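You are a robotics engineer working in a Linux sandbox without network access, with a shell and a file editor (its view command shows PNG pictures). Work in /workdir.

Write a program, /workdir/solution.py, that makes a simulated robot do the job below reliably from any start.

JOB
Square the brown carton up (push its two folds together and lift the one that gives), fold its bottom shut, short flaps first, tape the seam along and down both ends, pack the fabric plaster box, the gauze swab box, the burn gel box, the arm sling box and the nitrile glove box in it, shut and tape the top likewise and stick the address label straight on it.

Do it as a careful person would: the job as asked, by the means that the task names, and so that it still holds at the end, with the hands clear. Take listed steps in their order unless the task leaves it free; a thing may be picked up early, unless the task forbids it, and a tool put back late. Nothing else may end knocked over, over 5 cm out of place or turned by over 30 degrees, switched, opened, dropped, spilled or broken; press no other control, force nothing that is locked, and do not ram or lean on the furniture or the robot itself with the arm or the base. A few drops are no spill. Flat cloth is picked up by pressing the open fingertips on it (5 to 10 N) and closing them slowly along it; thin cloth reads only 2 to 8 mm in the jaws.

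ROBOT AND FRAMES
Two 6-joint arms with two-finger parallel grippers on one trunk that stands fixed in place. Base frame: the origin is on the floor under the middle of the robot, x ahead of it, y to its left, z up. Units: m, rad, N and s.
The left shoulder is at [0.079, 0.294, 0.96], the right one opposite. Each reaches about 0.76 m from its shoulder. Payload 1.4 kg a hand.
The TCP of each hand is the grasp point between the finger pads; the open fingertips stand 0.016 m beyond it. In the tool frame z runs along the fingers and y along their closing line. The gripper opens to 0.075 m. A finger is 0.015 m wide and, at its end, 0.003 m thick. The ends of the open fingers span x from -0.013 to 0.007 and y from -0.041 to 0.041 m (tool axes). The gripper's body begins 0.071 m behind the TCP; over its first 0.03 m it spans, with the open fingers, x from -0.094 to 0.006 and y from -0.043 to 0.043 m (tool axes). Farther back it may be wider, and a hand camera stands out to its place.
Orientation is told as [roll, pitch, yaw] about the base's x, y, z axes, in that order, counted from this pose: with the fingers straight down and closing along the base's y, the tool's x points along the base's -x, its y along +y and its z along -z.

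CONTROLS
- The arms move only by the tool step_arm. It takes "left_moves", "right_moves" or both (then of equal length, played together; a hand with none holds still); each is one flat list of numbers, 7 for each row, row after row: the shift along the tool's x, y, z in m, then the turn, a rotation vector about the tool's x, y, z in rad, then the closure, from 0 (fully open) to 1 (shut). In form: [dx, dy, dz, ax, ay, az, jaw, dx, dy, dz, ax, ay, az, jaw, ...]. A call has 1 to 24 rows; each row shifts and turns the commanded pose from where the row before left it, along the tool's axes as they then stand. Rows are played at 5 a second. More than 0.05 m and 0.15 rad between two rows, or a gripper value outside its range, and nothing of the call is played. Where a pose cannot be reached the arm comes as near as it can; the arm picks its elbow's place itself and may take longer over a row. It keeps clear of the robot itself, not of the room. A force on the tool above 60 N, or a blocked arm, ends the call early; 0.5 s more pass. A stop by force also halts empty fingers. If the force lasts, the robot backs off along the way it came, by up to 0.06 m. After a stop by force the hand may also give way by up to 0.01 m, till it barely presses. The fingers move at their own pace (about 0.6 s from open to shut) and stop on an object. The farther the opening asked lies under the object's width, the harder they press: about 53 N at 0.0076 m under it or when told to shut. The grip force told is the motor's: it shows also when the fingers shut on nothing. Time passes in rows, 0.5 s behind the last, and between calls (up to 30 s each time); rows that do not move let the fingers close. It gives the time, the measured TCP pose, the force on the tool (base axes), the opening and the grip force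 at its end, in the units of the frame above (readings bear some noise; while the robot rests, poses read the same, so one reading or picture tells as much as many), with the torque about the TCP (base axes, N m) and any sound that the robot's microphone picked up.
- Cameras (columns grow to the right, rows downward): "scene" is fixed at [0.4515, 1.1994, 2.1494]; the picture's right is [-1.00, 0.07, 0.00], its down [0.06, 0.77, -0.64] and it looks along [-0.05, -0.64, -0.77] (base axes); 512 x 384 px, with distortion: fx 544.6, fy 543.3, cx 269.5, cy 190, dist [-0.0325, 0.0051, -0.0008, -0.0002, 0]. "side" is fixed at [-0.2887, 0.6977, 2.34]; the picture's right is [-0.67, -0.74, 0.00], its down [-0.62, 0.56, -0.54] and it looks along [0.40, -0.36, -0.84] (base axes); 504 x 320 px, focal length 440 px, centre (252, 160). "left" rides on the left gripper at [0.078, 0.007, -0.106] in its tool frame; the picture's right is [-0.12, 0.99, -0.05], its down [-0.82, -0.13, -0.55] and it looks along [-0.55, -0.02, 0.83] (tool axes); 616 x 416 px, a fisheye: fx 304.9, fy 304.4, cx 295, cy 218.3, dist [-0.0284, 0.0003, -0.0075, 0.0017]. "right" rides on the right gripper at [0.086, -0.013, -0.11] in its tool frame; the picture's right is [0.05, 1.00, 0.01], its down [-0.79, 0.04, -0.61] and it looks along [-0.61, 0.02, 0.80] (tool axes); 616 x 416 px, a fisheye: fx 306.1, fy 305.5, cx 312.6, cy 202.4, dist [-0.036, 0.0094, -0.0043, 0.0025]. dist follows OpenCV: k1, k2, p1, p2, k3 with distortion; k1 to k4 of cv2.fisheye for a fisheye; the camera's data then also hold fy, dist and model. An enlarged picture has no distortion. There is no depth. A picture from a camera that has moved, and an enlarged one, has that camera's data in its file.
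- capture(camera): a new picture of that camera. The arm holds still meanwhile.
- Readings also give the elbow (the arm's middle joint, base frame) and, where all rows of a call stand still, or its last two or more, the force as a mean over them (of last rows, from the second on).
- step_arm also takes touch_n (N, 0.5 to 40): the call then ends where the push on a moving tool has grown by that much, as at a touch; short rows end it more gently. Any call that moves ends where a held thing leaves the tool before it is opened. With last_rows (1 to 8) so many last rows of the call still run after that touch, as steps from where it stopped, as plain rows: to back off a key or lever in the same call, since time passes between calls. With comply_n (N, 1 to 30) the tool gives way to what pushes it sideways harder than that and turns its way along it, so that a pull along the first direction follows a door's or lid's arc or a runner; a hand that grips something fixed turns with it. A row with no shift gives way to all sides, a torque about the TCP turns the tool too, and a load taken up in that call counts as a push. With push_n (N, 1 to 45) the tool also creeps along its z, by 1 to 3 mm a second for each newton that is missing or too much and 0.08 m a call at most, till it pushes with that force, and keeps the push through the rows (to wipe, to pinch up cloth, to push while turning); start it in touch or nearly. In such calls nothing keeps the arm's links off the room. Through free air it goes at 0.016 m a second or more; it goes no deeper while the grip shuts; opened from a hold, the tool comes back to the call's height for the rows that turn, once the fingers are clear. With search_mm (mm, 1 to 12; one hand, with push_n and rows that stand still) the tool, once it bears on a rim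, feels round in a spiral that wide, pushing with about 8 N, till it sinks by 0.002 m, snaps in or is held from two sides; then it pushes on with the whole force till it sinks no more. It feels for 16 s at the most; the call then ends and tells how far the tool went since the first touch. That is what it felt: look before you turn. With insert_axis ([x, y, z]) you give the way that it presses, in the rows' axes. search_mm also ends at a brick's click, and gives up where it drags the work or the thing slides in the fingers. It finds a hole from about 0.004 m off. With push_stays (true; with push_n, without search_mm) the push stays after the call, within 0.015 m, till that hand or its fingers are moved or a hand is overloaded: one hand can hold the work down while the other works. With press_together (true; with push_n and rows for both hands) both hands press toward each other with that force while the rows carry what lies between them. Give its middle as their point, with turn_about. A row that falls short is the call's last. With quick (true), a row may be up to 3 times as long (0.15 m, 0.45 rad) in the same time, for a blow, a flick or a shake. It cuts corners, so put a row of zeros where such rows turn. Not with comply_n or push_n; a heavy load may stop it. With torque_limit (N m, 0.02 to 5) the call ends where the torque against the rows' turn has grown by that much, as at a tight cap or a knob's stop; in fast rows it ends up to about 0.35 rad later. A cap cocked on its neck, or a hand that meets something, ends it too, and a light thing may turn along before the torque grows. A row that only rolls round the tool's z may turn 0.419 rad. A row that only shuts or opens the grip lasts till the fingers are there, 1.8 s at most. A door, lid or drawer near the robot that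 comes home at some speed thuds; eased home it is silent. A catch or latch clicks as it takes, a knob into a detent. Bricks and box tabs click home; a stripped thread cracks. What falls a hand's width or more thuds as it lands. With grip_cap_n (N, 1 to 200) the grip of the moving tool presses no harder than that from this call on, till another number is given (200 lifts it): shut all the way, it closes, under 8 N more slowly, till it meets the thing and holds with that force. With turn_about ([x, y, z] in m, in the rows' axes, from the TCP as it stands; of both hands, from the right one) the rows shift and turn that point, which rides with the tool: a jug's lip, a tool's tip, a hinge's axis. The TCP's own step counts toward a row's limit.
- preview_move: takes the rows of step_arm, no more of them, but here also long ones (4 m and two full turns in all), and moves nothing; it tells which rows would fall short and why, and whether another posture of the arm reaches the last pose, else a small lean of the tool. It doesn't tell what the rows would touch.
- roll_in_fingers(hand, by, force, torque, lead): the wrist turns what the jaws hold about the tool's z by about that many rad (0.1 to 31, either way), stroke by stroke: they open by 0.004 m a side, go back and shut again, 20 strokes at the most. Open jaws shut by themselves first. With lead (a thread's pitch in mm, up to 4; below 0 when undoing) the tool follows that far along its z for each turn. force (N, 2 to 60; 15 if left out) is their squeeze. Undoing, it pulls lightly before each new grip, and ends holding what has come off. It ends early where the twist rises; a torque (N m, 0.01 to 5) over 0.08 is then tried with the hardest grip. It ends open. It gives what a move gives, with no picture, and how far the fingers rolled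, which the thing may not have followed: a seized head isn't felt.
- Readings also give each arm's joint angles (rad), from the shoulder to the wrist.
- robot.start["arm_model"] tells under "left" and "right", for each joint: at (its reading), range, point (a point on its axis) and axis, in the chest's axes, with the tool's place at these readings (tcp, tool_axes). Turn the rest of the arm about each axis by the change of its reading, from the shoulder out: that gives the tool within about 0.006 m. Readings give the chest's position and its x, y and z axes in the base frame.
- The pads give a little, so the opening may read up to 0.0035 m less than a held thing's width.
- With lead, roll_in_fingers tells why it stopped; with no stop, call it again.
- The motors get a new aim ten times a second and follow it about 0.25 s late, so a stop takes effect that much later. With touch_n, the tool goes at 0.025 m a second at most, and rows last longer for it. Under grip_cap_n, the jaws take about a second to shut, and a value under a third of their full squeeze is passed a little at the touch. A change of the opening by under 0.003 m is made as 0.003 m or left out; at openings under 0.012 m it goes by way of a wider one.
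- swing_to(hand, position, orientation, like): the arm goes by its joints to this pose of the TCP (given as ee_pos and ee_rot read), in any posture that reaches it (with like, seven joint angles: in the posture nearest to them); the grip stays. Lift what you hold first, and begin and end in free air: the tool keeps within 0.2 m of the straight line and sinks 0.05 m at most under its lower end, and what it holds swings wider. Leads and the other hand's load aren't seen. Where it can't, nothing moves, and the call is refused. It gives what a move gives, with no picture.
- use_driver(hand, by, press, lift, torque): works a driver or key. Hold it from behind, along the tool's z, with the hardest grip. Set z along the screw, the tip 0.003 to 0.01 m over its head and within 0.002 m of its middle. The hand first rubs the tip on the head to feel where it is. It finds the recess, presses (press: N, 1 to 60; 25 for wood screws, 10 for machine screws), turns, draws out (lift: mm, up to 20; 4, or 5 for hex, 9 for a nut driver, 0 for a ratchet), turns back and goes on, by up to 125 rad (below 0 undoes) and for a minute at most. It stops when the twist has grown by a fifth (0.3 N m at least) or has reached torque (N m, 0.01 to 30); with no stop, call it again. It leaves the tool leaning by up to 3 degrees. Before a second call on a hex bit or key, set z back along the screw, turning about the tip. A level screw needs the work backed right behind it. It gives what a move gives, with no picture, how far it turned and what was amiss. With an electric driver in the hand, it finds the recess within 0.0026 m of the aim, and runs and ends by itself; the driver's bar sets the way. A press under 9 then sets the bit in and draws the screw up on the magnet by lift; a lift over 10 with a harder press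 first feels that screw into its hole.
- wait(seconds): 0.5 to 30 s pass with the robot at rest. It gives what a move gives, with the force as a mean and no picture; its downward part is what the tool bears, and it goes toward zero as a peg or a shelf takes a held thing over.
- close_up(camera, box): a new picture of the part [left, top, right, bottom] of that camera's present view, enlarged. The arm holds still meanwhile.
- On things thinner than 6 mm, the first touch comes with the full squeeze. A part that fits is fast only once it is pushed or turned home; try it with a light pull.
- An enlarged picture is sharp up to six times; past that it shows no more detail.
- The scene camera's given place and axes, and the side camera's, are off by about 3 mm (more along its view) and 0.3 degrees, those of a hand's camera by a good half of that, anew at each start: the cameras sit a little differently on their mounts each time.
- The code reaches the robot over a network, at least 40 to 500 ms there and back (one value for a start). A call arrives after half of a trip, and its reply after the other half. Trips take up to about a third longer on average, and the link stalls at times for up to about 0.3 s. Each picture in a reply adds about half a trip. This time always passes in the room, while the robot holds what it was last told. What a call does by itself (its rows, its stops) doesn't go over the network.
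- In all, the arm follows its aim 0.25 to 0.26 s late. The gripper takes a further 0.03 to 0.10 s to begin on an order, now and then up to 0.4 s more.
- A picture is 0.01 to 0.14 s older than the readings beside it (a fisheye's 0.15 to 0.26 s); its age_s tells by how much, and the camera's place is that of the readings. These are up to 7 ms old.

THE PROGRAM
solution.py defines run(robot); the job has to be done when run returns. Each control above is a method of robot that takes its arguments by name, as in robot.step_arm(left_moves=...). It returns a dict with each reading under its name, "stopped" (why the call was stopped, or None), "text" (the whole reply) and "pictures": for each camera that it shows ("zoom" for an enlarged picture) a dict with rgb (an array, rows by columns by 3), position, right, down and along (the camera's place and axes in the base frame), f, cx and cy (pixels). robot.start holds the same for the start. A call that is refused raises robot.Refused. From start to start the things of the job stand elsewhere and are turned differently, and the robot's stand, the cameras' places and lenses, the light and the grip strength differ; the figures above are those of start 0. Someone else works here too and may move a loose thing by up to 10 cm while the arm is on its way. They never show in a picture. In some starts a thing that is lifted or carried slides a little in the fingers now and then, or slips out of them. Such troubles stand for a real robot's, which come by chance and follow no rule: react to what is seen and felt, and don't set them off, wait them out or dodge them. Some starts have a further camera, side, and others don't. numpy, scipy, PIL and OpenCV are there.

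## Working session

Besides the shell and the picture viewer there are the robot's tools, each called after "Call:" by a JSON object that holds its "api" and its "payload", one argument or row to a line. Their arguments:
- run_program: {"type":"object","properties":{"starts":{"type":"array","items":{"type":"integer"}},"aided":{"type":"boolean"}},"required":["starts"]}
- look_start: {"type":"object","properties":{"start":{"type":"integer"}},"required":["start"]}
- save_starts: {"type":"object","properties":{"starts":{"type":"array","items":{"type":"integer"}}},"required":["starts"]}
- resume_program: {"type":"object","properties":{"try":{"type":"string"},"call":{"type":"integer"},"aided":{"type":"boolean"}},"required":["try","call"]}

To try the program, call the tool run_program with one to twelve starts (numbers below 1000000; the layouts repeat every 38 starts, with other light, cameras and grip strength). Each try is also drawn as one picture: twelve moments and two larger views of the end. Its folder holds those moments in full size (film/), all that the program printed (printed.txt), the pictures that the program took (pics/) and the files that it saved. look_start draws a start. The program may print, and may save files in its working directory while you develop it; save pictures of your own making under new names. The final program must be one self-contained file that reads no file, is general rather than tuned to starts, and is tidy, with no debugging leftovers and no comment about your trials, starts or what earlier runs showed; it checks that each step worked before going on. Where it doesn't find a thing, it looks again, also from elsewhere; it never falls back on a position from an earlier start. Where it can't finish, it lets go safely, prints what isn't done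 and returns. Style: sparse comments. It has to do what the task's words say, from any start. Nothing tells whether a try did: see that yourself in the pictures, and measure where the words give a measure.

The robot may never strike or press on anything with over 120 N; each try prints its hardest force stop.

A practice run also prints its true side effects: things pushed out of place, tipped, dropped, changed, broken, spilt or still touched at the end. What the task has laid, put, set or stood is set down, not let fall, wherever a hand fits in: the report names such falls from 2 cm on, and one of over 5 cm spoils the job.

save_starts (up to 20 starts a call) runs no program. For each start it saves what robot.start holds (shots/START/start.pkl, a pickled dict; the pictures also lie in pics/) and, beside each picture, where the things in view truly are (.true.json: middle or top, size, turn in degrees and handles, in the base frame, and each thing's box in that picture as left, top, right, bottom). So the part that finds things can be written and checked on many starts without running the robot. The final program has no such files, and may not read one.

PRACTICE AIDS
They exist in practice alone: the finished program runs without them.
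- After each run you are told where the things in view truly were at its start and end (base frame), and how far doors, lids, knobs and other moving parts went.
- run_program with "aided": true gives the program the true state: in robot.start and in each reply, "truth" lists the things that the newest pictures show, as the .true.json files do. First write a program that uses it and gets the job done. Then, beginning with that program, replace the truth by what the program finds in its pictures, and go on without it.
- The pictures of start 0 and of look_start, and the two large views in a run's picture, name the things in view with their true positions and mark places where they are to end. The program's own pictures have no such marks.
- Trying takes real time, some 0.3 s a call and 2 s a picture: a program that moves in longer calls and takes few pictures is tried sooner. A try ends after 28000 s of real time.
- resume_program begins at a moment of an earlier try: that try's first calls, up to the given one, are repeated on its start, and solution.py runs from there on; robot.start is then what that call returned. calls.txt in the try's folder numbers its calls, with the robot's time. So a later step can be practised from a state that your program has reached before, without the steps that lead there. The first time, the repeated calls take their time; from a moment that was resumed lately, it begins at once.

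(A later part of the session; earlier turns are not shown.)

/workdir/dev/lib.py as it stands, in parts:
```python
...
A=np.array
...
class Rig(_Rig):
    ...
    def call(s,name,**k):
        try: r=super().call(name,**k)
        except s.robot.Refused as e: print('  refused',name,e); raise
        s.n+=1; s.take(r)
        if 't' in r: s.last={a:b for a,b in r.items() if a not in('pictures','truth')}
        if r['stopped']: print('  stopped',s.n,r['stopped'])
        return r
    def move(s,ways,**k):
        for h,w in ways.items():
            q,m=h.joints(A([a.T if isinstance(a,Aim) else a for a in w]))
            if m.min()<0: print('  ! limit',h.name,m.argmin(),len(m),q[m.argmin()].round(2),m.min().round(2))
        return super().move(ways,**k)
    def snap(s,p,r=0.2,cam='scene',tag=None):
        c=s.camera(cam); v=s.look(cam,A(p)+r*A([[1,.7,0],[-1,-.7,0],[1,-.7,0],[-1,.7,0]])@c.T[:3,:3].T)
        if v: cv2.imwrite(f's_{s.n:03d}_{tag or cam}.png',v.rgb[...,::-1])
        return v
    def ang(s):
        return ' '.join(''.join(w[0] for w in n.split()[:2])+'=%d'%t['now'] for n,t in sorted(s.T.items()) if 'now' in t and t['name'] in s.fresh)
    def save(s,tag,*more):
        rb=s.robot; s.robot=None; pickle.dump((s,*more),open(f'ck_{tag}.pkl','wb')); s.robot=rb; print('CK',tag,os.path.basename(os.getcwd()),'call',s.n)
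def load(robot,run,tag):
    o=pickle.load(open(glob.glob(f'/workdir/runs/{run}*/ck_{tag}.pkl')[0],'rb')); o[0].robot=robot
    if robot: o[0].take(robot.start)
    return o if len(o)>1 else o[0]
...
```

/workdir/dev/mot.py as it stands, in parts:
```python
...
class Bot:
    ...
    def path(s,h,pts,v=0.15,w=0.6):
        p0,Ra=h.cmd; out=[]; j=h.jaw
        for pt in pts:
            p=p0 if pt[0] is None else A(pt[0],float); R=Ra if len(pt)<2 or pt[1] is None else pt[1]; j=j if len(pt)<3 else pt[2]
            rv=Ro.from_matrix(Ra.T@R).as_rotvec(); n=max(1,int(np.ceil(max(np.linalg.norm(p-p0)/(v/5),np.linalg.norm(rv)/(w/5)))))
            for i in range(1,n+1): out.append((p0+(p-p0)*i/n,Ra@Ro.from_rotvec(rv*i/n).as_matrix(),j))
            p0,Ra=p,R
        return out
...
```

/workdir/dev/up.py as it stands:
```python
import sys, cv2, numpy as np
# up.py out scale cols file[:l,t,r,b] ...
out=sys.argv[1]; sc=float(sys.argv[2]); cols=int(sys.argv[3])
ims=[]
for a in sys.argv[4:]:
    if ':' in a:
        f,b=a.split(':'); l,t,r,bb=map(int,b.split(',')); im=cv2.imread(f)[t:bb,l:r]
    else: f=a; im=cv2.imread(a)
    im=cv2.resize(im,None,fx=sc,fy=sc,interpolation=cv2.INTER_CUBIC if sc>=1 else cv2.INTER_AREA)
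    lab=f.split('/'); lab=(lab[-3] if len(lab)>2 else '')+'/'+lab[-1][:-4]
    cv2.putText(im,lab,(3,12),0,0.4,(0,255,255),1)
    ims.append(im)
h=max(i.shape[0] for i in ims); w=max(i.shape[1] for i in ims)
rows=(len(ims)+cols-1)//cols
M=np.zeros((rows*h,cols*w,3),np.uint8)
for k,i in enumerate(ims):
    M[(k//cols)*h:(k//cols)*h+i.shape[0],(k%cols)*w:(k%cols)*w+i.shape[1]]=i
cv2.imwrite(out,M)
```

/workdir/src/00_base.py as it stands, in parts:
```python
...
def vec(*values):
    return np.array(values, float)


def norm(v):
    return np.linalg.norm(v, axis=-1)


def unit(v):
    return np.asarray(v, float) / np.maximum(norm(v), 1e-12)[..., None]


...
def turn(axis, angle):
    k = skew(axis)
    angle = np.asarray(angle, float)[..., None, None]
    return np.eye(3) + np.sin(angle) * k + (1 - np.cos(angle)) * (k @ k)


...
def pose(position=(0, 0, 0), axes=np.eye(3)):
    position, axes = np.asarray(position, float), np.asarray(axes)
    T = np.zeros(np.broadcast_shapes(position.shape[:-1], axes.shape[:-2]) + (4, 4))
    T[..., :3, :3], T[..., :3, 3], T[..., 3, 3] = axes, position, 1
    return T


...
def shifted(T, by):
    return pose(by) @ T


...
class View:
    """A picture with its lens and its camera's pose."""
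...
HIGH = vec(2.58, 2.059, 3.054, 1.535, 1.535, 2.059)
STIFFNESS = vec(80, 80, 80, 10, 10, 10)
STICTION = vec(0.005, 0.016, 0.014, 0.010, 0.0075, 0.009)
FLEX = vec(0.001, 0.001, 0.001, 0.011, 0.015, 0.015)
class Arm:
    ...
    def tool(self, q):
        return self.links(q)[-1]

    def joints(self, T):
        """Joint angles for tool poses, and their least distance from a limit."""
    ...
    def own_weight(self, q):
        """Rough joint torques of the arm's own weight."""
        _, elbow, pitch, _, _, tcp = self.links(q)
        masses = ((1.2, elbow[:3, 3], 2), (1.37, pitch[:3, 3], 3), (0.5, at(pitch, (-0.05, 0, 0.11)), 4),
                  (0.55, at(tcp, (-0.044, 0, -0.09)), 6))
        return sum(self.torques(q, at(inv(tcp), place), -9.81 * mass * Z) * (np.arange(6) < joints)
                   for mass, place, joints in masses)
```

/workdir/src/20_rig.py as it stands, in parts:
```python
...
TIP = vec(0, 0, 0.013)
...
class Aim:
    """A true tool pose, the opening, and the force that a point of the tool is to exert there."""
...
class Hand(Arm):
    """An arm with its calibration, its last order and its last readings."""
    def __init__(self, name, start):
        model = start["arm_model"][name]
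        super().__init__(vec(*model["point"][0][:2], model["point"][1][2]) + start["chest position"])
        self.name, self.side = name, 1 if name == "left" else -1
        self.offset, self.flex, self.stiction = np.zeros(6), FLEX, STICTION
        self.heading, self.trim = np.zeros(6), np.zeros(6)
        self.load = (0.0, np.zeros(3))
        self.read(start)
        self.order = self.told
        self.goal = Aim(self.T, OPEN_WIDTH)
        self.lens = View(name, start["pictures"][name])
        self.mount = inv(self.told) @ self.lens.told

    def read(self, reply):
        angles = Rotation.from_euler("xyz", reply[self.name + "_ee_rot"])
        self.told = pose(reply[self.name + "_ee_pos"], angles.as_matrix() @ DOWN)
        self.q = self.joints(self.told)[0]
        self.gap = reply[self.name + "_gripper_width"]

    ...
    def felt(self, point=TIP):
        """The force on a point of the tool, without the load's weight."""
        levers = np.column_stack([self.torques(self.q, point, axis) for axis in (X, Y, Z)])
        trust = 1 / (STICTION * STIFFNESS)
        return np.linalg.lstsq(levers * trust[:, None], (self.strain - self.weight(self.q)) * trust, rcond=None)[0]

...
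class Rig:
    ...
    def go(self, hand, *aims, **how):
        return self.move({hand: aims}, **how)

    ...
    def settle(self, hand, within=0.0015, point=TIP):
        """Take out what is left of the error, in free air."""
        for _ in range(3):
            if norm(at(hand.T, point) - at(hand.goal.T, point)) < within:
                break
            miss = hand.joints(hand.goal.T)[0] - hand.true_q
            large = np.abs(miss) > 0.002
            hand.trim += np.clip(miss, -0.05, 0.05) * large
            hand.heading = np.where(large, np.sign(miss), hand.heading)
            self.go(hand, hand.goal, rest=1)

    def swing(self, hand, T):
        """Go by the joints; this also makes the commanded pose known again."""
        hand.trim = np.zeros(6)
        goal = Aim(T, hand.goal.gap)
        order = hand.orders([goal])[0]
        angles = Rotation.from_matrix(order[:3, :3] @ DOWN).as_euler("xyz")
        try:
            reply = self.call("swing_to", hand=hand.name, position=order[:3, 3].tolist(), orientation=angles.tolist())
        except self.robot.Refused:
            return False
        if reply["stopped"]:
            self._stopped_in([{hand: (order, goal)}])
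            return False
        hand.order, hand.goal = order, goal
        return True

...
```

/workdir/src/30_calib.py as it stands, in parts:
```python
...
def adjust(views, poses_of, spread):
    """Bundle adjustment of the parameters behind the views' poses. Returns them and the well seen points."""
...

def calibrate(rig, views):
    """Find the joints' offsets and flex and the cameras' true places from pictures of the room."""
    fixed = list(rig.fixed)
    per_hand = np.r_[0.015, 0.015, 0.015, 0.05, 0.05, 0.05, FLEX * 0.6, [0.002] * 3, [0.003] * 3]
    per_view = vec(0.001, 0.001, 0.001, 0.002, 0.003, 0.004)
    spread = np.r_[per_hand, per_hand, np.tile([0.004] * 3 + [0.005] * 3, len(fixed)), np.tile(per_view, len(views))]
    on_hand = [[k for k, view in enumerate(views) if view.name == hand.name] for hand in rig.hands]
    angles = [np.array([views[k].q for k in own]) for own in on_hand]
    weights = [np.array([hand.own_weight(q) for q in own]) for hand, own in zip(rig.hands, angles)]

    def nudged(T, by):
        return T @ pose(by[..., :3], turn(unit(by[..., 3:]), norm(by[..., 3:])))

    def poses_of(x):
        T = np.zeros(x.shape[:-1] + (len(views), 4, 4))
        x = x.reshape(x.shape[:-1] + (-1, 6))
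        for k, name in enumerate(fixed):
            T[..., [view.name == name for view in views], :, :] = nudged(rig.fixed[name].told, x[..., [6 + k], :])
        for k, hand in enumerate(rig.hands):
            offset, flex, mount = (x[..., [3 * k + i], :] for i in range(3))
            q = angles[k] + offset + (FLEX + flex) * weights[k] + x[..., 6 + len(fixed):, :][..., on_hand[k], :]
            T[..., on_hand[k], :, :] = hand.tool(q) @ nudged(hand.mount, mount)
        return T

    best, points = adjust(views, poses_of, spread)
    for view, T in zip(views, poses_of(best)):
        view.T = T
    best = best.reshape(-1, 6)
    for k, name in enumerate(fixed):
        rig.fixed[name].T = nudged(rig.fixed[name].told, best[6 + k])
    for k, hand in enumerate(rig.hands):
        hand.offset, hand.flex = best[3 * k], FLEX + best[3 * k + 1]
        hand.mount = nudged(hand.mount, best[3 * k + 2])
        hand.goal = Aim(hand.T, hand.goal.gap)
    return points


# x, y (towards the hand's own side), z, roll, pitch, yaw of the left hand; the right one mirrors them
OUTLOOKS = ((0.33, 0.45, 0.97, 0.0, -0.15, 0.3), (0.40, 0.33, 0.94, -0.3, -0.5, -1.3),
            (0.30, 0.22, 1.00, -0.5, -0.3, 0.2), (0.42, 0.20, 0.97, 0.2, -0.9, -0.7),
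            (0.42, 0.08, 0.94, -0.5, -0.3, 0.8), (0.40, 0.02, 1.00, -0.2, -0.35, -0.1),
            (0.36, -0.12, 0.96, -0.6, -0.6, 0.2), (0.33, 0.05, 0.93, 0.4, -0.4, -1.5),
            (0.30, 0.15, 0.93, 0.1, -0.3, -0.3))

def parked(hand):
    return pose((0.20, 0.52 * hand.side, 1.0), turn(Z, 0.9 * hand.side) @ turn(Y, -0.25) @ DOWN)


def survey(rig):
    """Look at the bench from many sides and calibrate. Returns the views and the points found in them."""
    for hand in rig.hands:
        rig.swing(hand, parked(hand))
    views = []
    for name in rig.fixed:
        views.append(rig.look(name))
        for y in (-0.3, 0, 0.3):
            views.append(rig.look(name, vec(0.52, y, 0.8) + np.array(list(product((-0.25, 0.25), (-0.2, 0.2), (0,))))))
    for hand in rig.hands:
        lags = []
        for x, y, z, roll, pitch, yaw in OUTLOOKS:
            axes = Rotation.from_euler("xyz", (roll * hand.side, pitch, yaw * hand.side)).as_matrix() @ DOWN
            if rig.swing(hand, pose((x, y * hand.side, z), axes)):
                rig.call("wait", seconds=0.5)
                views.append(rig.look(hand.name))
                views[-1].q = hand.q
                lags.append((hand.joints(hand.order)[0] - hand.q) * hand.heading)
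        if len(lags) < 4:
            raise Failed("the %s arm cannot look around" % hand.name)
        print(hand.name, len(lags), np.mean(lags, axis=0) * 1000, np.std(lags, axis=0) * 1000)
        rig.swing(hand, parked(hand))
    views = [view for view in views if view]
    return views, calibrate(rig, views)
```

View /workdir/view/a.png

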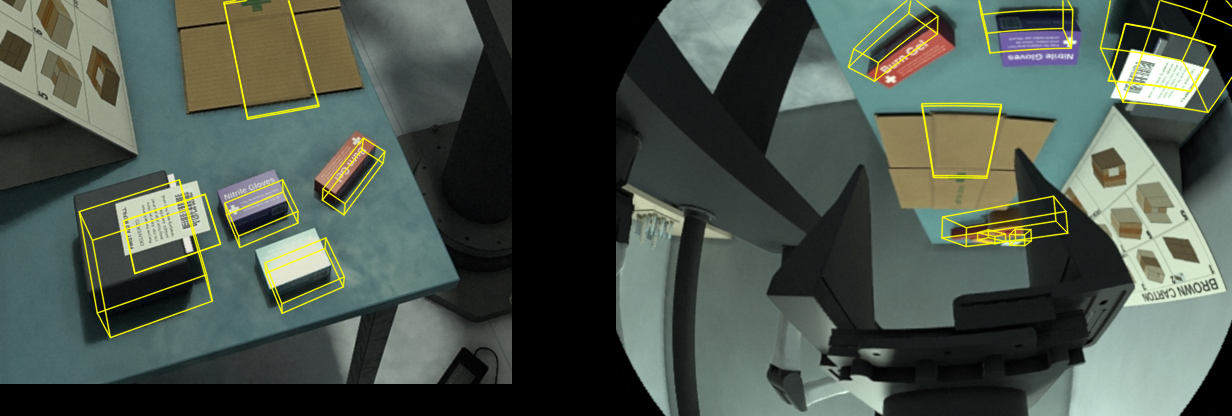

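```bash
cd /workdir && cat > dev/t_cal2.py <<'E'
from lib import *
run=sys.argv[1]; n=run.split('start')[1]
views,P,T=pickle.load(open(run+'/views.pkl','rb'))
class R: start=pickle.load(open(f'/workdir/shots/{n}/start.pkl','rb'))
print(R.start['chest axes'],R.start['chest position'],R.start['arm_model']['left']['point'][:2])
rig=Rig(R)
for v in views: v.T=v.told
idx=A([0 if v.name=='scene' else 1 if v.name=='side' else i-6 for i,v in enumerate(views)])
sig=np.r_[[0.003]*3,[0.005]*3,[0.003]*3,[0.005]*3,np.tile([0.03]*3+[0.2]*3,idx.max()-1)]
T0=A([v.told for v in views])
def po(x):
    x=x.reshape(x.shape[:-1]+(-1,6))[...,idx,:]; return T0@pose(x[...,:3],turn(unit(x[...,3:]),norm(x[...,3:])))
x,P=adjust(views,po,sig); print(x[:12])
np.set_printoptions(precision=1)
for v,Tn in zip(views,po(x)):
    if v.name in('left','right'):
        h=getattr(rig,v.name); Tt=Tn@inv(h.mount); print(v.name,v.q,np.degrees(h.joints(Tt)[0]-v.q),(Tt-h.tool(v.q))[:3,3]*1000,(h.tool(v.q)@h.mount-v.told)[:3,3]*1000)
E
python3 dev/t_cal2.py runs/010_start8
```

```text
[[1.0, 0.0003, 0.0], [-0.0003, 1.0, 0.0], [0.0, 0.0, 1.0]] [-0.0001, 0.0001, 0.9599] [[0.06, 0.3, -0.0409], [0.076, 0.312, 0.0]]
[ 0.001 -0.001 -0.001 -0.001  0.     0.     0.    -0.     0.001 -0.002  0.004  0.002]
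left [0.5 0.2 1.7 1.1 0.  0.2] [ 2.6 -3.7  3.  -4.9  1.7  1.8] [ 0.9 12.8  6.2] [-0.4  0.2  0. ]
left [0.2 0.5 1.3 1.5 0.5 1.7] [ 0.7 -5.2  6.9 -7.8  0.9  0.1] [3.7 2.8 0.3] [ 0.   0.4 -0.1]
left [-0.  -0.3  2.1  0.9  0.4 -0.2] [ 0.7 -4.9  2.3 -3.   0.7  0. ] [-0.4  1.3 10.8] [-0.4  0.1 -0.2]
left [-0.2 -0.2  2.3  0.1  0.2  0.3] [-0.8 -5.8  3.5 -3.6 -0.4 -1. ] [-7.3 -3.6 20.6] [ 0.2  0.7 -0.3]
left [-0.5  0.2  1.9  0.5 -0.1 -1.2] [-1.  -4.6  4.7 -5.2 -0.2 -1.1] [-5.5 -5.2 14. ] [-0.4 -0.2  0.1]
left [-0.6  0.4  1.2  1.1 -0.  -0.5] [-1.5 -4.4  5.8 -6.7 -0.7 -1.8] [ -3.5 -10.7   8.3] [-0.4  0.2 -0.2]
left [-1.   0.4  1.7  0.3 -0.2 -0.9] [-2.2 -2.7  3.7 -5.5 -1.4 -1.2] [-12.8 -10.7  13.4] [-0.4  0.  -0.2]
left [-0.9  0.   2.1  0.5 -0.1  0.6] [-3.  -3.1  2.6 -4.6 -1.3 -2.4] [ -9.4 -16.1  11.9] [ 0.1  0.3 -0.1]
left [-0.6 -0.   2.   0.9 -0.2 -0.3] [-2.4 -3.8  2.9 -4.1 -0.4 -2.6] [ -3.1 -13.7   6.2] [-0.5  0.7 -0.3]
right [-0.5  0.2  1.7  1.1 -0.  -0.2] [ 0.8  2.1 -2.   2.5 -1.  -0.7] [ 1.7  6.6 -2. ] [ 0.  -0.1  0.2]
right [-0.2  0.5  1.3  1.5 -0.5 -1.7] [ 0.   2.8 -4.4  3.7 -0.7 -1.8] [4.4 1.5 2.7] [-0.4  0.1 -0.3]
right [ 0.  -0.3  2.1  1.  -0.4  0.2] [ 0.1  2.1 -0.9  0.8 -0.4 -1.5] [ 1.3  0.4 -4.1] [-0.4  0.2  0.1]
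right [ 0.2 -0.2  2.3  0.1 -0.2 -0.3] [-0.3  2.3 -1.7  2.2 -0.4 -2.2] [ 2.  -2.2 -8.1] [-0.1  0.4 -0.3]
right [0.5 0.2 1.9 0.5 0.1 1.2] [-1.2  2.3 -2.4  2.7 -0.9 -2.8] [ 2.5 -6.4 -7.4] [-0.   0.3  0. ]
right [0.6 0.4 1.2 1.1 0.  0.5] [-1.   2.8 -3.6  3.6 -0.5 -2.7] [ 4.  -7.1 -5.5] [-0.1  0.2 -0. ]
right [1.  0.4 1.7 0.3 0.2 0.9] [-1.3  2.1 -2.   2.9 -1.2 -3.5] [  6.6  -8.1 -13.1] [-0.3  0.3 -0. ]
right [ 0.9  0.   2.1  0.5  0.1 -0.6] [-1.1  2.1 -1.6  2.5 -0.6 -3.1] [ 4.  -6.3 -7. ] [-0.4  0.1 -0.1]
right [ 0.6 -0.   2.   0.9  0.2  0.3] [-0.9  2.6 -1.9  1.9 -0.7 -2.9] [ 2.3 -4.2 -3.8] [-0.3  0.3 -0.2]
```

```bash
cd /workdir && python3 - <<'E'
s=open('src/30_calib.py').read()
i=s.index("def calibrate("); j=s.index("# x, y (towards")
s=s[:i]+'''def calibrate(rig, views):
    """Find the arms' offsets and flex and the cameras' true places from pictures of the room."""
    fixed = list(rig.fixed)
    per_hand = np.r_[0.015, 0.015, 0.015, 0.06, 0.06, 0.06, FLEX * 0.6, [0.002] * 3, [0.003] * 3, [0.005] * 6]
    per_view = vec(0.001, 0.001, 0.001, 0.002, 0.003, 0.004)
    spread = np.r_[per_hand, per_hand, np.tile([0.004] * 3 + [0.005] * 3, len(fixed)), np.tile(per_view, len(views))]
    on_hand = [[k for k, view in enumerate(views) if view.name == hand.name] for hand in rig.hands]
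    angles = [np.array([views[k].q for k in own]) for own in on_hand]
    weights = [np.array([hand.own_weight(q) for q in own]) for hand, own in zip(rig.hands, angles)]

    def nudged(T, by):
        return T @ pose(by[..., :3], turn(unit(by[..., 3:]), norm(by[..., 3:])))

    def base_shift(hand, offset, error):
        # the readings are nearly right at the fingertips of an arm in its usual posture
        return error[..., :3] + (hand.tool(USUAL) - hand.tool(USUAL + offset))[..., :3, 3]

    def poses_of(x):
        T = np.zeros(x.shape[:-1] + (len(views), 4, 4))
        x = x.reshape(x.shape[:-1] + (-1, 6))
        for k, name in enumerate(fixed):
            T[..., [view.name == name for view in views], :, :] = nudged(rig.fixed[name].told, x[..., [8 + k], :])
        for k, hand in enumerate(rig.hands):
            offset, flex, mount, error = (x[..., [4 * k + i], :] for i in range(4))
            q = angles[k] + offset + (FLEX + flex) * weights[k] + x[..., 8 + len(fixed):, :][..., on_hand[k], :]
            T[..., on_hand[k], :, :] = shifted(hand.tool(q), base_shift(hand, offset, error)) @ nudged(hand.mount, mount)
        return T

    best, points = adjust(views, poses_of, spread)
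    for view, T in zip(views, poses_of(best)):
        view.T = T
    best = best.reshape(-1, 6)
    for k, name in enumerate(fixed):
        rig.fixed[name].T = nudged(rig.fixed[name].told, best[8 + k])
    for k, hand in enumerate(rig.hands):
        hand.offset, flex, mount, error = best[4 * k:4 * k + 4]
        hand.flex, hand.mount = FLEX + flex, nudged(hand.mount, mount)
        hand.shift = base_shift(hand, hand.offset, error)
        hand.base = hand.base + hand.shift
        hand.told, hand.order = shifted(hand.told, hand.shift), shifted(hand.order, hand.shift)
        hand.goal = Aim(hand.T, hand.goal.gap)
    return points


'''+s[j:]
open('src/30_calib.py','w').write(s)
s=open('src/00_base.py').read()
s=s.replace("STIFFNESS =","USUAL = vec(0, 0.2, 1.7, 1.24, 0, 0)\nSTIFFNESS =")
open('src/00_base.py','w').write(s)
s=open('src/20_rig.py').read()
s=s.replace("self.offset, self.flex, self.stiction = np.zeros(6), FLEX, STICTION","self.offset, self.shift, self.flex, self.stiction = np.zeros(6), np.zeros(3), FLEX, STICTION")
s=s.replace('pose(reply[self.name + "_ee_pos"], angles','pose(reply[self.name + "_ee_pos"] + self.shift, angles')
s=s.replace('''position=order[:3, 3].tolist(), orientation=angles.tolist())''','''position=(order[:3, 3] - hand.shift).tolist(),
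                              orientation=angles.tolist())''')
open('src/20_rig.py','w').write(s)
E
cat >> dev/t_cal.py <<'E'
for h in rig.hands: print(h.shift*1000,(h.T-h.told)[:3,3]*1000+h.shift*1000)
for n in(6,1,3):
    st,D=pickle.load(open(f'/workdir/runs/008_start{n}/cal.pkl','rb')); R.start=st; rig=Rig(R); views=[]
    for nm,r in D[:6]+D[6::2]:
        views.append(View(nm,list(r['pictures'].values())[0]))
        if nm in('left','right'): h=Hand(nm,st); h.read(r); views[-1].q=h.q
    calibrate(rig,views)
    for h in rig.hands: print(np.degrees(h.offset),h.flex,h.shift*1000,(h.T-h.told)[:3,3]*1000+h.shift*1000,(h.tool(USUAL+h.offset)-h.tool(USUAL))[:3,3]*1000+h.shift*1000)
E
python3 dev/t_cal.py runs/010_start8
```

```text
5.193217754364014 462
[ 0.263 -0.049 -0.398 -5.718  1.055 -0.294] [0.001 0.001 0.001 0.011 0.02  0.015]
[-0.551  0.205 -0.429  2.347 -0.747 -2.252] [0.001 0.001 0.001 0.01  0.017 0.015]
[ 0.002  0.    -0.   ] [-0.039  0.356 -0.272]
[ 0.002 -0.003  0.002] [-0.644 -0.039  0.208]
[-27.831   0.715   2.482] [-7.946 13.178 -1.471]
[ 5.056  1.961 -2.596] [-3.831  5.085 -2.615]
[ 0.21   0.483 -0.9    2.793 -0.531  4.931] [0.001 0.    0.001 0.006 0.018 0.015] [ 2.608 -4.078 -3.287] [-4.07   6.538 -1.794] [-4.838  2.246  0.143]
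[-0.218  0.103 -0.153  0.578 -1.197  2.164] [0.001 0.    0.001 0.009 0.021 0.015] [-0.184 -2.62  -0.624] [-2.797  3.28  -2.364] [-1.86   1.458 -0.016]
[ 0.383  0.349 -0.398  0.066  1.338 -4.024] [0.001 0.001 0.001 0.001 0.04  0.015] [-4.83   3.751 -3.05 ] [-3.767 -1.314 -5.866] [-3.16  -1.335 -3.027]
[-0.457  0.218 -0.594 -0.712 -1.806 -1.048] [0.001 0.001 0.001 0.01  0.023 0.015] [-6.881 -2.978 -1.834] [-3.29  -3.406 -7.791] [-1.151 -0.819 -1.114]
[ 0.416  0.517 -0.494  3.689  0.065  1.035] [0.001 0.    0.001 0.004 0.028 0.015] [ 8.198 -4.001 -3.135] [-6.098 -6.422 -1.862] [-4.952 -1.454 -0.392]
[ 0.031  0.758 -0.835  2.689 -0.482 -3.215] [0.001 0.    0.001 0.009 0.026 0.015] [ 6.394 -2.766 -0.521] [-3.146 -4.938 -0.115] [-0.998 -3.686  1.316]
```

View /workdir/view/a.png

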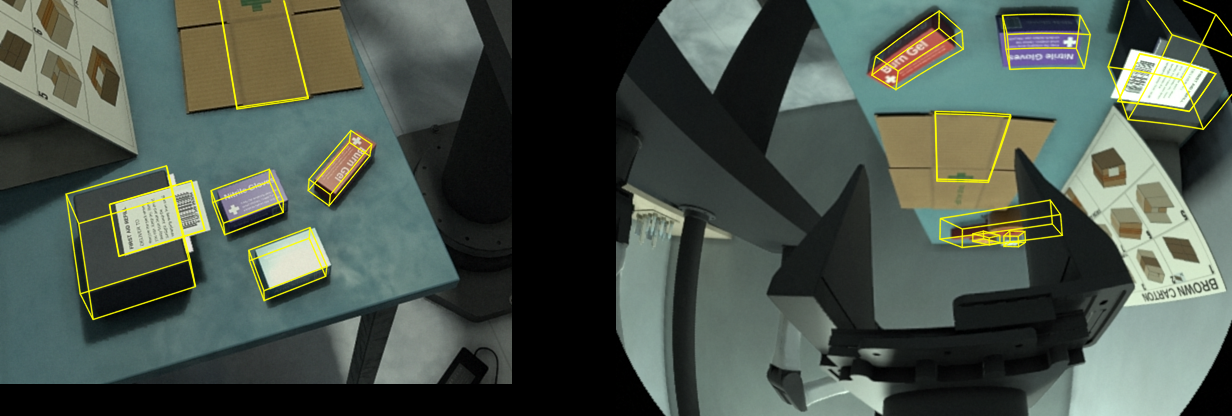

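```bash
cd /workdir && python3 - <<'E'
s=open('src/30_calib.py').read()
s=s.replace('''    def base_shift(hand, offset, error):''','''    def base_shift(hand, offset, flex, error):''')
s=s.replace('''        return error[..., :3] + (hand.tool(USUAL) - hand.tool(USUAL + offset))[..., :3, 3]''','''        truly = USUAL + offset + (FLEX + flex) * hand.own_weight(USUAL)
        return error[..., :3] + (hand.tool(USUAL) - hand.tool(truly))[..., :3, 3]''')
s=s.replace('''            T[..., on_hand[k], :, :] = shifted(hand.tool(q), base_shift(hand, offset, error)) @ nudged(hand.mount, mount)''','''            tools = shifted(hand.tool(q), base_shift(hand, offset, flex, error))
            T[..., on_hand[k], :, :] = tools @ nudged(hand.mount, mount)''')
s=s.replace("base_shift(hand, hand.offset, error)","base_shift(hand, hand.offset, flex, error)")
i=s.index("OUTLOOKS ="); j=s.index("def parked")
s=s[:i]+'''OUTLOOKS = ((0.36, 0.45, 0.96, 0.0, 0.05, 0.1), (0.40, 0.36, 0.93, -0.3, -0.1, -1.3),
            (0.30, 0.22, 0.99, -0.5, -0.1, 0.2), (0.44, 0.22, 0.98, 0.3, -0.5, -0.7),
            (0.42, 0.10, 0.93, -0.4, -0.1, 0.8), (0.38, 0.02, 0.98, -0.2, -0.2, -0.1),
            (0.36, -0.12, 0.95, -0.6, -0.3, 0.2), (0.33, 0.05, 0.92, 0.4, -0.2, -1.5),
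            (0.28, 0.15, 0.93, 0.1, 0.1, -0.3))


'''+s[j:]
s=s.replace('''            if rig.swing(hand, pose((x, y * hand.side, z), axes)):
                rig.call("wait", seconds=0.5)
''','''            T = pose((x, y * hand.side, z), axes)
            if rig.swing(hand, hand.tool(hand.joints(T)[0] + 0.03 * vec(1, 1, -1, 1, 1, 1) * (-1) ** len(lags))):
                rig.go(hand, T, speed=0.03, rest=2)
''')
s=s.replace('''        print(hand.name, len(lags)''','''        hand.stiction = np.clip(np.mean(lags, axis=0), 0.4 * STICTION, 2 * STICTION)
        print(hand.name, len(lags)''')
open('src/30_calib.py','w').write(s)
s=open('src/20_rig.py').read()
i=s.index("            large = np.abs"); j=s.index("            self.go(hand, hand.goal, rest=1)")
s=s[:i]+'''            short = miss * hand.heading > 0
            hand.trim += np.clip(miss, -0.05, 0.05) * (short | (np.abs(miss) > hand.stiction))
            hand.heading = np.where(~short & (np.abs(miss) > 0.003), 0.6 * np.sign(miss), hand.heading)
'''+s[j:]
open('src/20_rig.py','w').write(s)
E
python3 - <<'E'
import sys; sys.path.insert(0,'dev')
from lib import *
a=Arm(vec(.06,.3,.96))
print([round(float(a.joints(pose(o[:3],Rotation.from_euler('xyz',o[3:]).as_matrix()@DOWN))[1]),2) for o in OUTLOOKS])
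E
cat > solution.py <<'E'
import sys; sys.path.insert(0,'/workdir/dev')
from lib import *
def run(robot):
    b=rig=Rig(robot)
    views,P=survey(rig)
    for h in rig.hands: print(np.degrees(h.offset),h.shift*1000)
    pickle.dump((views,P,rig.T),open('views.pkl','wb'))
    rig.save('cal')
    c=b.T['brown carton']; L,R=rig.hands
    y=np.radians(c['yaw']); u=A([np.cos(y),np.sin(y),0]); v=np.cross(Z,u); zt=c['foot_top_z'][0]
    C=A(c['centre']); C[2]=zt
    f1=C-0.11*u-0.02*v; hinge=C+0.11*u; f2=C+0.26*u-0.02*v
    RL=aim(-Z*np.cos(0.5)+u*np.sin(0.5)+0.5*v,-v); RR=aim(-Z+0.5*v,-v)
    tip=lambda p,R,F=np.zeros(3):Aim(pose(p,R)@pose(-TIP),0,F)
    b.move({L:[tip(f1-0.02*u+0.15*Z,RL),tip(f1-0.02*u+0.03*Z,RL)],R:[tip(f2+0.02*u+0.15*Z,RR),tip(f2+0.02*u+0.03*Z,RR)]})
    for h in rig.hands:
        a=(h.T-h.goal.T)[:3,3]*1000; n=rig.n; rig.settle(h); print(a,(h.T-h.goal.T)[:3,3]*1000,rig.n-n)
    b.move({L:[tip(f1-0.02*u,RL,-2*Z)],R:[tip(f2+0.02*u,RR,-2*Z)]},speed=0.03,rest=1)
    def pr(t): print(t,b.ang(),'L',(at(L.T,TIP)-f1)@A([u,v,Z]).T*1000,L.felt(),'R',(at(R.T,TIP)-f2)@A([u,v,Z]).T*1000,R.felt(),b.T['brown carton']['centre'])
    pr('table')
    b.move({L:[tip(f1+0.004*Z,RL)],R:[tip(f2+0.004*Z,RR)]},speed=0.03); pr('at')
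    b.move({L:[tip(f1+0.004*Z,RL,5*u)],R:[tip(f2+0.004*Z,RR,-5*u)]},speed=0.03); pr('push')
    b.snap(hinge,0.25); b.save('a')
    for a in(10,20,40,60,80,90,100,110):
        r=np.radians(a); F=5*max(0,1-a/50)
        b.move({L:[tip(f1+0.004*Z,RL,F*u)],R:[tip(f2+u*0.15*(np.cos(r)-1)+Z*(0.004+0.15*np.sin(r)-min(0.03,a*0.0005)),RR,-F*u)]},speed=0.05); pr(a)
        if a in(40,110): b.snap(hinge,0.25)
    b.save('b')
    b.go(R,shifted(R.goal.T,0.08*u+0.05*Z),speed=0.05);print(b.ang())
    b.call('wait',seconds=10); b.snap(hinge,0.25); print(b.ang())
E
```

```text
[0.15, -0.02, 0.44, 0.86, 0.86, 0.37, 1.01, 0.88, 0.28]
```

Call:
{"api": "run_program", "payload": {
  "starts": [8],
  "aided": true
}}

```text
start 8: the program ran to its end; ended at 126 s after 89 calls; force stops 0; side effects: rc carton is still touched; picture: runs/011_start8/film.png
truly, at the start (base frame, m): brown carton middle [0.467, 0.027, 0.748], turned -87.0 degrees; fabric plaster box middle [0.605, -0.509, 0.759], turned 144.0 degrees; brown carton inside top [0.423, 0.025, 0.825], turned -87.0 degrees; gauze swab box middle [0.694, -0.484, 0.765], turned -92.0 degrees; burn gel box middle [0.388, 0.255, 0.761], turned 44.0 degrees; arm sling box middle [0.472, 0.371, 0.761], turned 14.0 degrees; nitrile glove box middle [0.511, 0.288, 0.762], turned -165.0 degrees; address label middle [0.616, 0.325, 0.822], turned -79.0 degrees; brown carton right bottom flap middle [0.391, -0.162, 0.751], turned to -0.0 degrees (shut 90.0, open 0.0); brown carton back bottom flap middle [0.385, -0.127, 0.758], turned to 0.0 degrees (shut 90.0, open 0.0); red tape gun middle [0.604, -0.306, 0.776], turned 36.0 degrees; brown carton back wall middle [0.474, -0.123, 0.758], turned to 178.0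 degrees (shut 90.0, open 0.0)
truly, at the end (base frame, m): fabric plaster box middle [0.605, -0.509, 0.759], turned 144.0 degrees; brown carton inside top [0.424, 0.044, 0.825], turned -88.0 degrees; gauze swab box middle [0.694, -0.484, 0.765], turned -92.0 degrees; burn gel box middle [0.388, 0.255, 0.761], turned 44.0 degrees; arm sling box middle [0.472, 0.371, 0.761], turned 14.0 degrees; nitrile glove box middle [0.511, 0.288, 0.762], turned -165.0 degrees; address label middle [0.616, 0.325, 0.822], turned -79.0 degrees; brown carton left wall middle [0.467, 0.081, 0.755], turned to 2.0 degrees (shut 90.0, open 0.0); brown carton left bottom flap middle [0.382, 0.078, 0.755], turned to 0.0 degrees (shut 90.0, open 0.0); brown carton front bottom flap middle [0.38, 0.042, 0.748], turned to 0.0 degrees (shut 90.0, open 0.0); brown carton left top flap middle [0.552, 0.084, 0.755], turned to 0.0 degrees (shut 90.0, open 0.0); brown carton front top flap middle [0.557, 0.049, 0.748], turned to -0.0 degrees (shut 90.0, open 0.0); brown carton back wall middle [0.474, -0.104, 0.758], turned to 178.0 degrees (shut 90.0, open 0.0); brown carton back bottom flap middle [0.385, -0.107, 0.758], turned to 0.0 degrees (shut 90.0, open 0.0); brown carton back top flap middle [0.563, -0.1, 0.758], turned to 0.0 degrees (shut 90.0, open 0.0); label feeder middle [0.65, 0.331, 0.784], turned -79.0 degrees
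truly, parts that move: brown carton right bottom flap turns from 90 (shut) to 0 (open) degrees: -0 at the start, -0 to -0 on the way, -0 at the end; brown carton back bottom flap turns from 90 (shut) to 0 (open) degrees: 0 at the start, 0 to 0 on the way, 0 at the end; brown carton back wall turns from 90 (shut) to 0 (open) degrees: 178 at the start, 178 to 178 on the way, 178 at the end; brown carton left bottom flap turns from 90 (shut) to 0 (open) degrees: 0 at the start, 0 to 0 on the way, 0 at the end; brown carton left wall turns from 90 (shut) to 0 (open) degrees: 2 at the start, 2 to 2 on the way, 2 at the end; brown carton left top flap turns from 90 (shut) to 0 (open) degrees: 0 at the start, 0 to 0 on the way, 0 at the end; brown carton front bottom flap turns from 90 (shut) to 0 (open) degrees: 0 at the start, 0 to 0 on the way, 0 at the end; brown carton front top flap turns from 90 (shut) to 0 (open) degrees: 0 at the start, 0 to 0 on the way, -0 at the end
 -0.02
left 9 [ 5.764 13.167  9.424  6.818  8.527  7.835] [1.104 1.995 3.63  2.486 1.418 1.818]
  ! limit right 0 1 [-0.12  0.59  1.29  1.55 -0.14 -1.45] -0.02
right 9 [ 4.553 13.331 10.008  9.174  7.54   8.383] [1.106 3.693 3.078 2.931 2.358 2.433]
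[ 0.204 -0.154 -0.528 -5.335  1.036 -0.409] [-27.837   0.706   3.395]
[-0.367  0.202  0.031  2.011 -0.622 -2.153] [6.563 1.515 1.591]
CK cal 011_start8 call 66
[-3.389 -0.851 -2.559] [ 0.334  0.049 -1.361] 2
[-2.075 -0.504 -0.867] [-1.054 -0.073 -2.2  ] 3
table bb=0 bt=0 bw=178 fb=0 lb=0 lt=0 lw=2 L [-21.308  -7.204   3.375] [-1.842  1.452  4.738] R [20.809 -8.636  2.46 ] [-2.758 -0.466  6.005] [0.467, 0.027, 0.748]
at bb=0 bt=0 bw=178 fb=0 lb=0 lt=0 lw=2 L [-21.377  -7.812   2.637] [-6.465  8.526 13.419] R [-0.072  0.182  9.232] [-1.962 -0.45   3.531] [0.467, 0.029, 0.748]
push bb=0 bt=0 bw=178 fb=0 ft=0 lb=0 lt=0 lw=2 L [-24.228  -7.592   1.633] [-6.74  14.091 13.31 ] R [-18.304   0.784  10.638] [-1.624 -2.775  3.037] [0.469, 0.046, 0.749]
CK a 011_start8 call 76
10 bb=0 bt=0 bw=178 fb=0 ft=0 lb=0 lt=0 lw=2 L [-23.78   -7.712   1.686] [-6.737 13.002 13.284] R [-23.436   1.319  27.996] [ 0.326 -0.768 -0.504] [0.468, 0.046, 0.748]
20 bb=0 bt=0 bw=178 fb=0 ft=0 lb=0 lt=0 lw=2 L [-23.263  -7.469   1.852] [-6.542 11.704 12.612] R [-28.032   1.547  48.2  ] [ 0.172 -0.009 -0.242] [0.468, 0.046, 0.748]
40 bb=0 bt=0 bw=178 fb=0 ft=0 lb=0 lt=0 lw=2 L [-22.247  -7.534   2.391] [-5.897  8.972 10.977] R [-42.184   0.728  82.324] [ 0.092  0.071 -0.173] [0.468, 0.046, 0.748]
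60 bb=0 bt=0 bw=178 fb=0 ft=0 lb=0 lt=0 lw=2 L [-21.665  -7.958   2.721] [-5.827  7.844 10.944] R [-76.271   0.656 106.005] [-0.006  0.167 -0.043] [0.468, 0.046, 0.748]
80 bb=0 bt=0 bw=178 fb=0 ft=0 lb=0 lt=0 lw=2 L [-21.665  -7.958   2.721] [-5.827  7.844 10.944] R [-125.384   -0.734  122.309] [-0.331 -0.227  0.459] [0.468, 0.046, 0.748]
90 bb=0 bt=0 bw=178 fb=0 ft=0 lb=0 lt=0 lw=2 L [-21.665  -7.958   2.721] [-5.827  7.844 10.944] R [-151.346   -0.511  124.457] [-0.183 -0.059 -0.084] [0.468, 0.046, 0.748]
100 bb=0 bt=0 bw=178 fb=0 ft=0 lb=0 lt=0 lw=2 L [-21.665  -7.958   2.721] [-5.827  7.844 10.944] R [-176.328   -0.506  122.536] [-0.176 -0.216  0.073] [0.468, 0.046, 0.748]
110 bb=0 bt=0 bw=178 fb=0 ft=0 lb=0 lt=0 lw=2 L [-21.665  -7.958   2.721] [-5.827  7.844 10.944] R [-201.785   -2.115  115.978] [-0.006  0.085 -0.043] [0.468, 0.046, 0.748]
CK b 011_start8 call 86
bb=0 bt=0 bw=178 fb=0 ft=0 lb=0 lt=0 lw=2
bb=0 bt=0 bw=178 fb=0 ft=0 lb=0 lt=0 lw=2
```

```bash
cd /workdir && python3 dev/up.py view/a.png 1.3 2 runs/011_start8/s_07*.png runs/011_start8/s_080*.png
```

```text
(no output)
```

View /workdir/view/a.png

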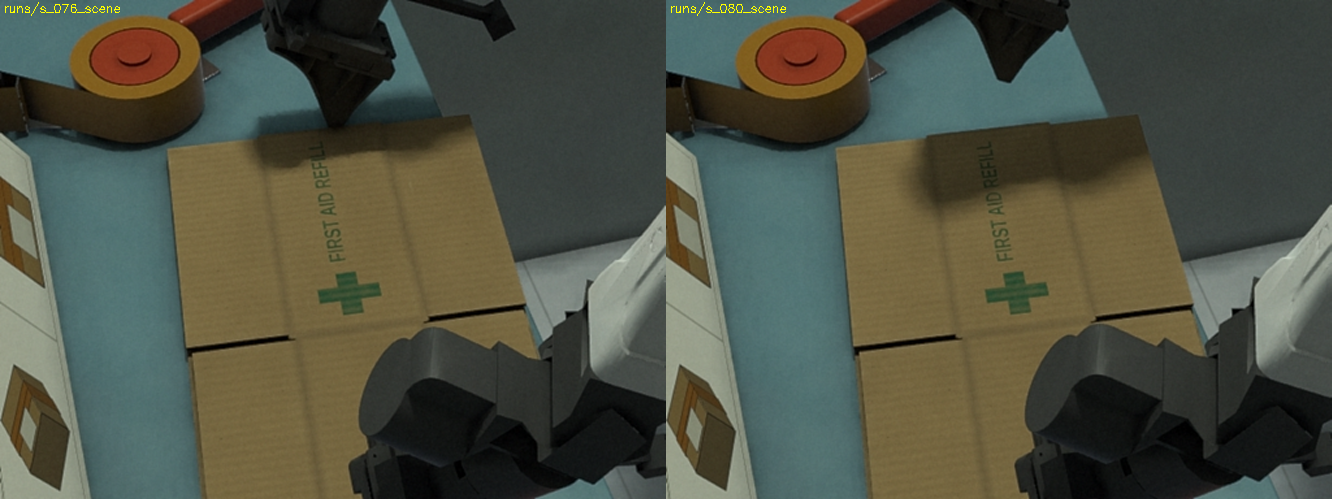

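```bash
cd /workdir && sed -i 's/(0.40, 0.36, 0.93, -0.3, -0.1, -1.3)/(0.38, 0.36, 0.93, -0.15, -0.1, -1.3)/' src/30_calib.py && sed -i 's/^TIP = .*/TIP = vec(0.005, 0, 0.016)/' src/20_rig.py && cat > solution.py <<'E'
import sys; sys.path.insert(0,'/workdir/dev')
from lib import *
def run(robot):
    b=rig=load(robot,'011','cal'); np.set_printoptions(precision=1)
    c=b.T['brown carton']; L,R=rig.hands
    y=np.radians(c['yaw']); u=A([np.cos(y),np.sin(y),0]); v=np.cross(Z,u); zt=c['foot_top_z'][0]
    C=A(c['centre']); C[2]=zt
    f1=C-0.11*u-0.0*v; hinge=C+0.11*u; f2=C+0.26*u-0.0*v
    RL=aim(-Z*np.cos(0.3)+u*np.sin(0.3)+0.4*v,-v); RR=aim(-Z+0.4*v-0.1*u,-v)
    tip=lambda p,R,F=np.zeros(3):Aim(pose(p,R)@pose(-TIP),0,F)
    def pr(t): print(t,b.T['left wall']['now'],'L',(at(L.T,TIP)-f1)@A([u,v,Z]).T*1000,L.felt(),'R',(at(R.T,TIP)-f2)@A([u,v,Z]).T*1000,R.felt(),b.T['inside']['top'])
    b.move({L:[tip(f1-0.015*u+0.15*Z,RL),tip(f1-0.015*u+0.02*Z,RL)],R:[tip(f2+0.015*u+0.15*Z,RR),tip(f2+0.015*u+0.02*Z,RR)]})
    b.move({L:[tip(f1-0.015*u,RL,-1.5*Z)],R:[tip(f2+0.015*u,RR,-1.5*Z)]},speed=0.03,rest=1);pr('table')
    f1[2]=at(L.T,TIP)[2]; f2[2]=at(R.T,TIP)[2]
    b.move({L:[tip(f1-0.015*u+0.003*Z,RL)],R:[tip(f2+0.015*u+0.003*Z,RR)]},speed=0.03,rest=1); pr('up')
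    b.move({L:[tip(f1+0.003*Z,RL)],R:[tip(f2+0.003*Z,RR)]},speed=0.03); pr('at')
    b.move({L:[tip(f1+0.001*Z,RL,5*u)],R:[tip(f2+0.003*Z,RR,-5*u)]},speed=0.03); pr('push')
    b.snap(hinge,0.25); b.save('a')
    for a in(10,20,40,60,80,90,100,110):
        r=np.radians(a); F=5*max(0,1-a/50)
        b.move({L:[tip(f1+0.001*Z,RL,F*u)],R:[tip(f2+u*0.15*(np.cos(r)-1)+Z*(0.003+0.15*np.sin(r)-min(0.03,a*0.0003)),RR,-F*u)]},speed=0.05); pr(a)
        if a in(40,110): b.snap(hinge,0.25)
    b.save('b')
    b.go(R,shifted(R.goal.T,0.08*u+0.05*Z),speed=0.05);print(b.ang())
    b.call('wait',seconds=10); b.snap(hinge,0.25); print(b.ang())
E
```

```text
(no output)
```

Call:
{"api": "resume_program", "payload": {
  "try": "011_start8",
  "call": 66,
  "aided": true
}}

```text
start 8: the program ran to its end; ended at 114 s after 19 calls; force stops 0; side effects: rc carton right is still touched; rc carton left is still touched; picture: runs/012_start8/film.png
truly, at the start (base frame, m): brown carton middle [0.467, 0.027, 0.748], turned -87.0 degrees; fabric plaster box middle [0.605, -0.509, 0.759], turned 144.0 degrees; brown carton inside top [0.423, 0.025, 0.825], turned -87.0 degrees; gauze swab box middle [0.694, -0.484, 0.765], turned -92.0 degrees; burn gel box middle [0.388, 0.255, 0.761], turned 44.0 degrees; arm sling box middle [0.472, 0.371, 0.761], turned 14.0 degrees; nitrile glove box middle [0.511, 0.288, 0.762], turned -165.0 degrees; address label middle [0.616, 0.325, 0.822], turned -79.0 degrees; brown carton right bottom flap middle [0.391, -0.162, 0.751], turned to -0.0 degrees (shut 90.0, open 0.0); brown carton back bottom flap middle [0.385, -0.127, 0.758], turned to 0.0 degrees (shut 90.0, open 0.0); red tape gun middle [0.604, -0.306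, 0.776], turned 36.0 degrees; brown carton back wall middle [0.474, -0.123, 0.758], turned to 178.0 degrees (shut 90.0, open 0.0)
truly, at the end (base frame, m): brown carton middle [0.475, 0.083, 0.796], turned -91.0 degrees; fabric plaster box middle [0.605, -0.509, 0.759], turned 144.0 degrees; brown carton inside top [0.431, 0.117, 0.865], turned -91.0 degrees; gauze swab box middle [0.694, -0.484, 0.765], turned -92.0 degrees; burn gel box middle [0.388, 0.255, 0.761], turned 44.0 degrees; arm sling box middle [0.472, 0.371, 0.761], turned 14.0 degrees; nitrile glove box middle [0.511, 0.288, 0.762], turned -165.0 degrees; address label middle [0.616, 0.325, 0.822], turned -79.0 degrees; brown carton left wall middle [0.475, 0.118, 0.787], turned to 2.1 degrees (shut 90.0, open 0.0); brown carton right wall middle [0.472, -0.083, 0.879], turned to 2.1 degrees (shut 90.0, open 0.0); brown carton left top flap middle [0.56, 0.116, 0.787], turned to 0.0 degrees (shut 90.0, open 0.0); brown carton left bottom flap middle [0.39, 0.119, 0.787], turned to 0.0 degrees (shut 90.0, open 0.0); brown carton back wall middle [0.473, -0.048, 0.869], turned to 177.9 degrees (shut 90.0, open 0.0); brown carton right bottom flap middle [0.387, -0.081, 0.879], turned to -0.0 degrees (shut 90.0, open 0.0); brown carton front top flap middle [0.564, 0.082, 0.796], turned to -0.0 degrees (shut 90.0, open 0.0); brown carton front bottom flap middle [0.386, 0.084, 0.796], turned to -0.0 degrees (shut 90.0, open 0.0)
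truly, parts that move: brown carton right bottom flap turns from 90 (shut) to 0 (open) degrees: -0 at the start, -0 to -0 on the way, -0 at the end; brown carton back bottom flap turns from 90 (shut) to 0 (open) degrees: 0 at the start, 0 to 0 on the way, 0 at the end; brown carton back wall turns from 90 (shut) to 0 (open) degrees: 178 at the start, 177.9 to 178 on the way, 177.9 at the end; brown carton left bottom flap turns from 90 (shut) to 0 (open) degrees: 0 at the start, 0 to 0 on the way, 0 at the end; brown carton left wall turns from 90 (shut) to 0 (open) degrees: 2 at the start, 2 to 2.1 on the way, 2.1 at the end; brown carton left top flap turns from 90 (shut) to 0 (open) degrees: 0 at the start, 0 to 0 on the way, 0 at the end; brown carton front bottom flap turns from 90 (shut) to 0 (open) degrees: 0 at the start, 0 to 0 on the way, -0 at the end; brown carton front top flap turns from 90 (shut) to 0 (open) degrees: 0 at the start, 0 to 0 on the way, -0 at the end
table 2.0 L [-16.1  -7.6  -1.5] [-0.6  0.1  1. ] R [13.2 -6.2 -2.2] [-0.2  0.3  0.9] [0.423, 0.025, 0.825]
up 2.0 L [-16.3  -7.7  -0.4] [-0.5 -0.  -1.2] R [13.1 -6.5  0.4] [-0.3  0.3 -0.6] [0.423, 0.025, 0.825]
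at 2.0 L [-1.  -2.8  2.5] [-0.7  0.4  1. ] R [ 4.3 -5.4  0.8] [-0.3 -0.9 -0.7] [0.423, 0.025, 0.825]
push 2.0 L [-1.7 -1.2  2.3] [-0.7  5.6  0.5] R [ 1.2 -4.1  1.1] [ 0.4 -5.3 -1.5] [0.423, 0.026, 0.825]
CK a 012_start8 call 72
10 2.0 L [-0.6  0.3  2.1] [-0.3  4.3 -0. ] R [ 0.7 -2.1 23.5] [ 0.5 -4.4 -1. ] [0.424, 0.03, 0.831]
20 2.0 L [-0.2  0.5  2.5] [-0.2  3.2 -0.1] R [-1.9 -1.7 45.7] [ 0.3 -3.9 -0.5] [0.424, 0.035, 0.838]
40 2.0 L [-3.5  2.1  2.3] [-0.   1.7  0. ] R [-12.3   0.4  86. ] [ 0.3 -4.3  0.2] [0.425, 0.049, 0.848]
60 2.1 L [-19.5   7.5   0.3] [0.4 3.3 0. ] R [-34.8   1.  114. ] [ 0.4 -5.9  0.7] [0.427, 0.072, 0.855]
80 2.1 L [-29.2  10.8  -0.3] [0.5 4.8 1.1] R [-48.    5.2 132.4] [  0.7 -10.9   2.5] [0.43, 0.086, 0.859]
90 2.1 L [-36.2  13.2  -0.8] [0.5 5.9 1.5] R [-55.3   5.8 137.2] [  0.5 -13.4   3.9] [0.431, 0.094, 0.86]
100 2.1 L [-37.9  13.6  -0.8] [0.5 6.1 1.4] R [-54.7   7.6 136.8] [  1.4 -16.8   3.8] [0.432, 0.095, 0.86]
110 2.1 L [-61.3  20.5  -0.8] [0.8 9.5 2.5] R [-70.4   2.  126. ] [  1.6 -17.7   3.7] [0.435, 0.114, 0.857]
CK b 012_start8 call 82
bt=0 bw=177 fb=0 ft=0 lb=0 lt=0 lw=2 rb=0
bt=0 bw=177 fb=0 ft=0 lb=0 lt=0 lw=2 rb=0
```

```bash
cd /workdir && python3 - <<'E'
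s=open('solution.py').read()
s=s.replace("load(robot,'011','cal')","load(robot,'012','a')")
i=s.index("    b.move({L:[tip(f1-0.015*u+0.15"); 
s=s[:i]+'''    for F in(10,15,20,25,30,35,40):
        b.move({L:[tip(f1+0.000*Z,RL,F*u-1*Z)],R:[tip(f2+0.002*Z,RR,-F*u)]},speed=0.03); pr(F)
        if b.T['left wall']['now']>4: break
    b.snap(hinge,0.25)
'''
open('solution.py','w').write(s)
E
tail -3 runs/012_start8/calls.txt
```

```text
83 102.8 s step_arm
84 113.7 s wait
85 114.0 s close_up
```

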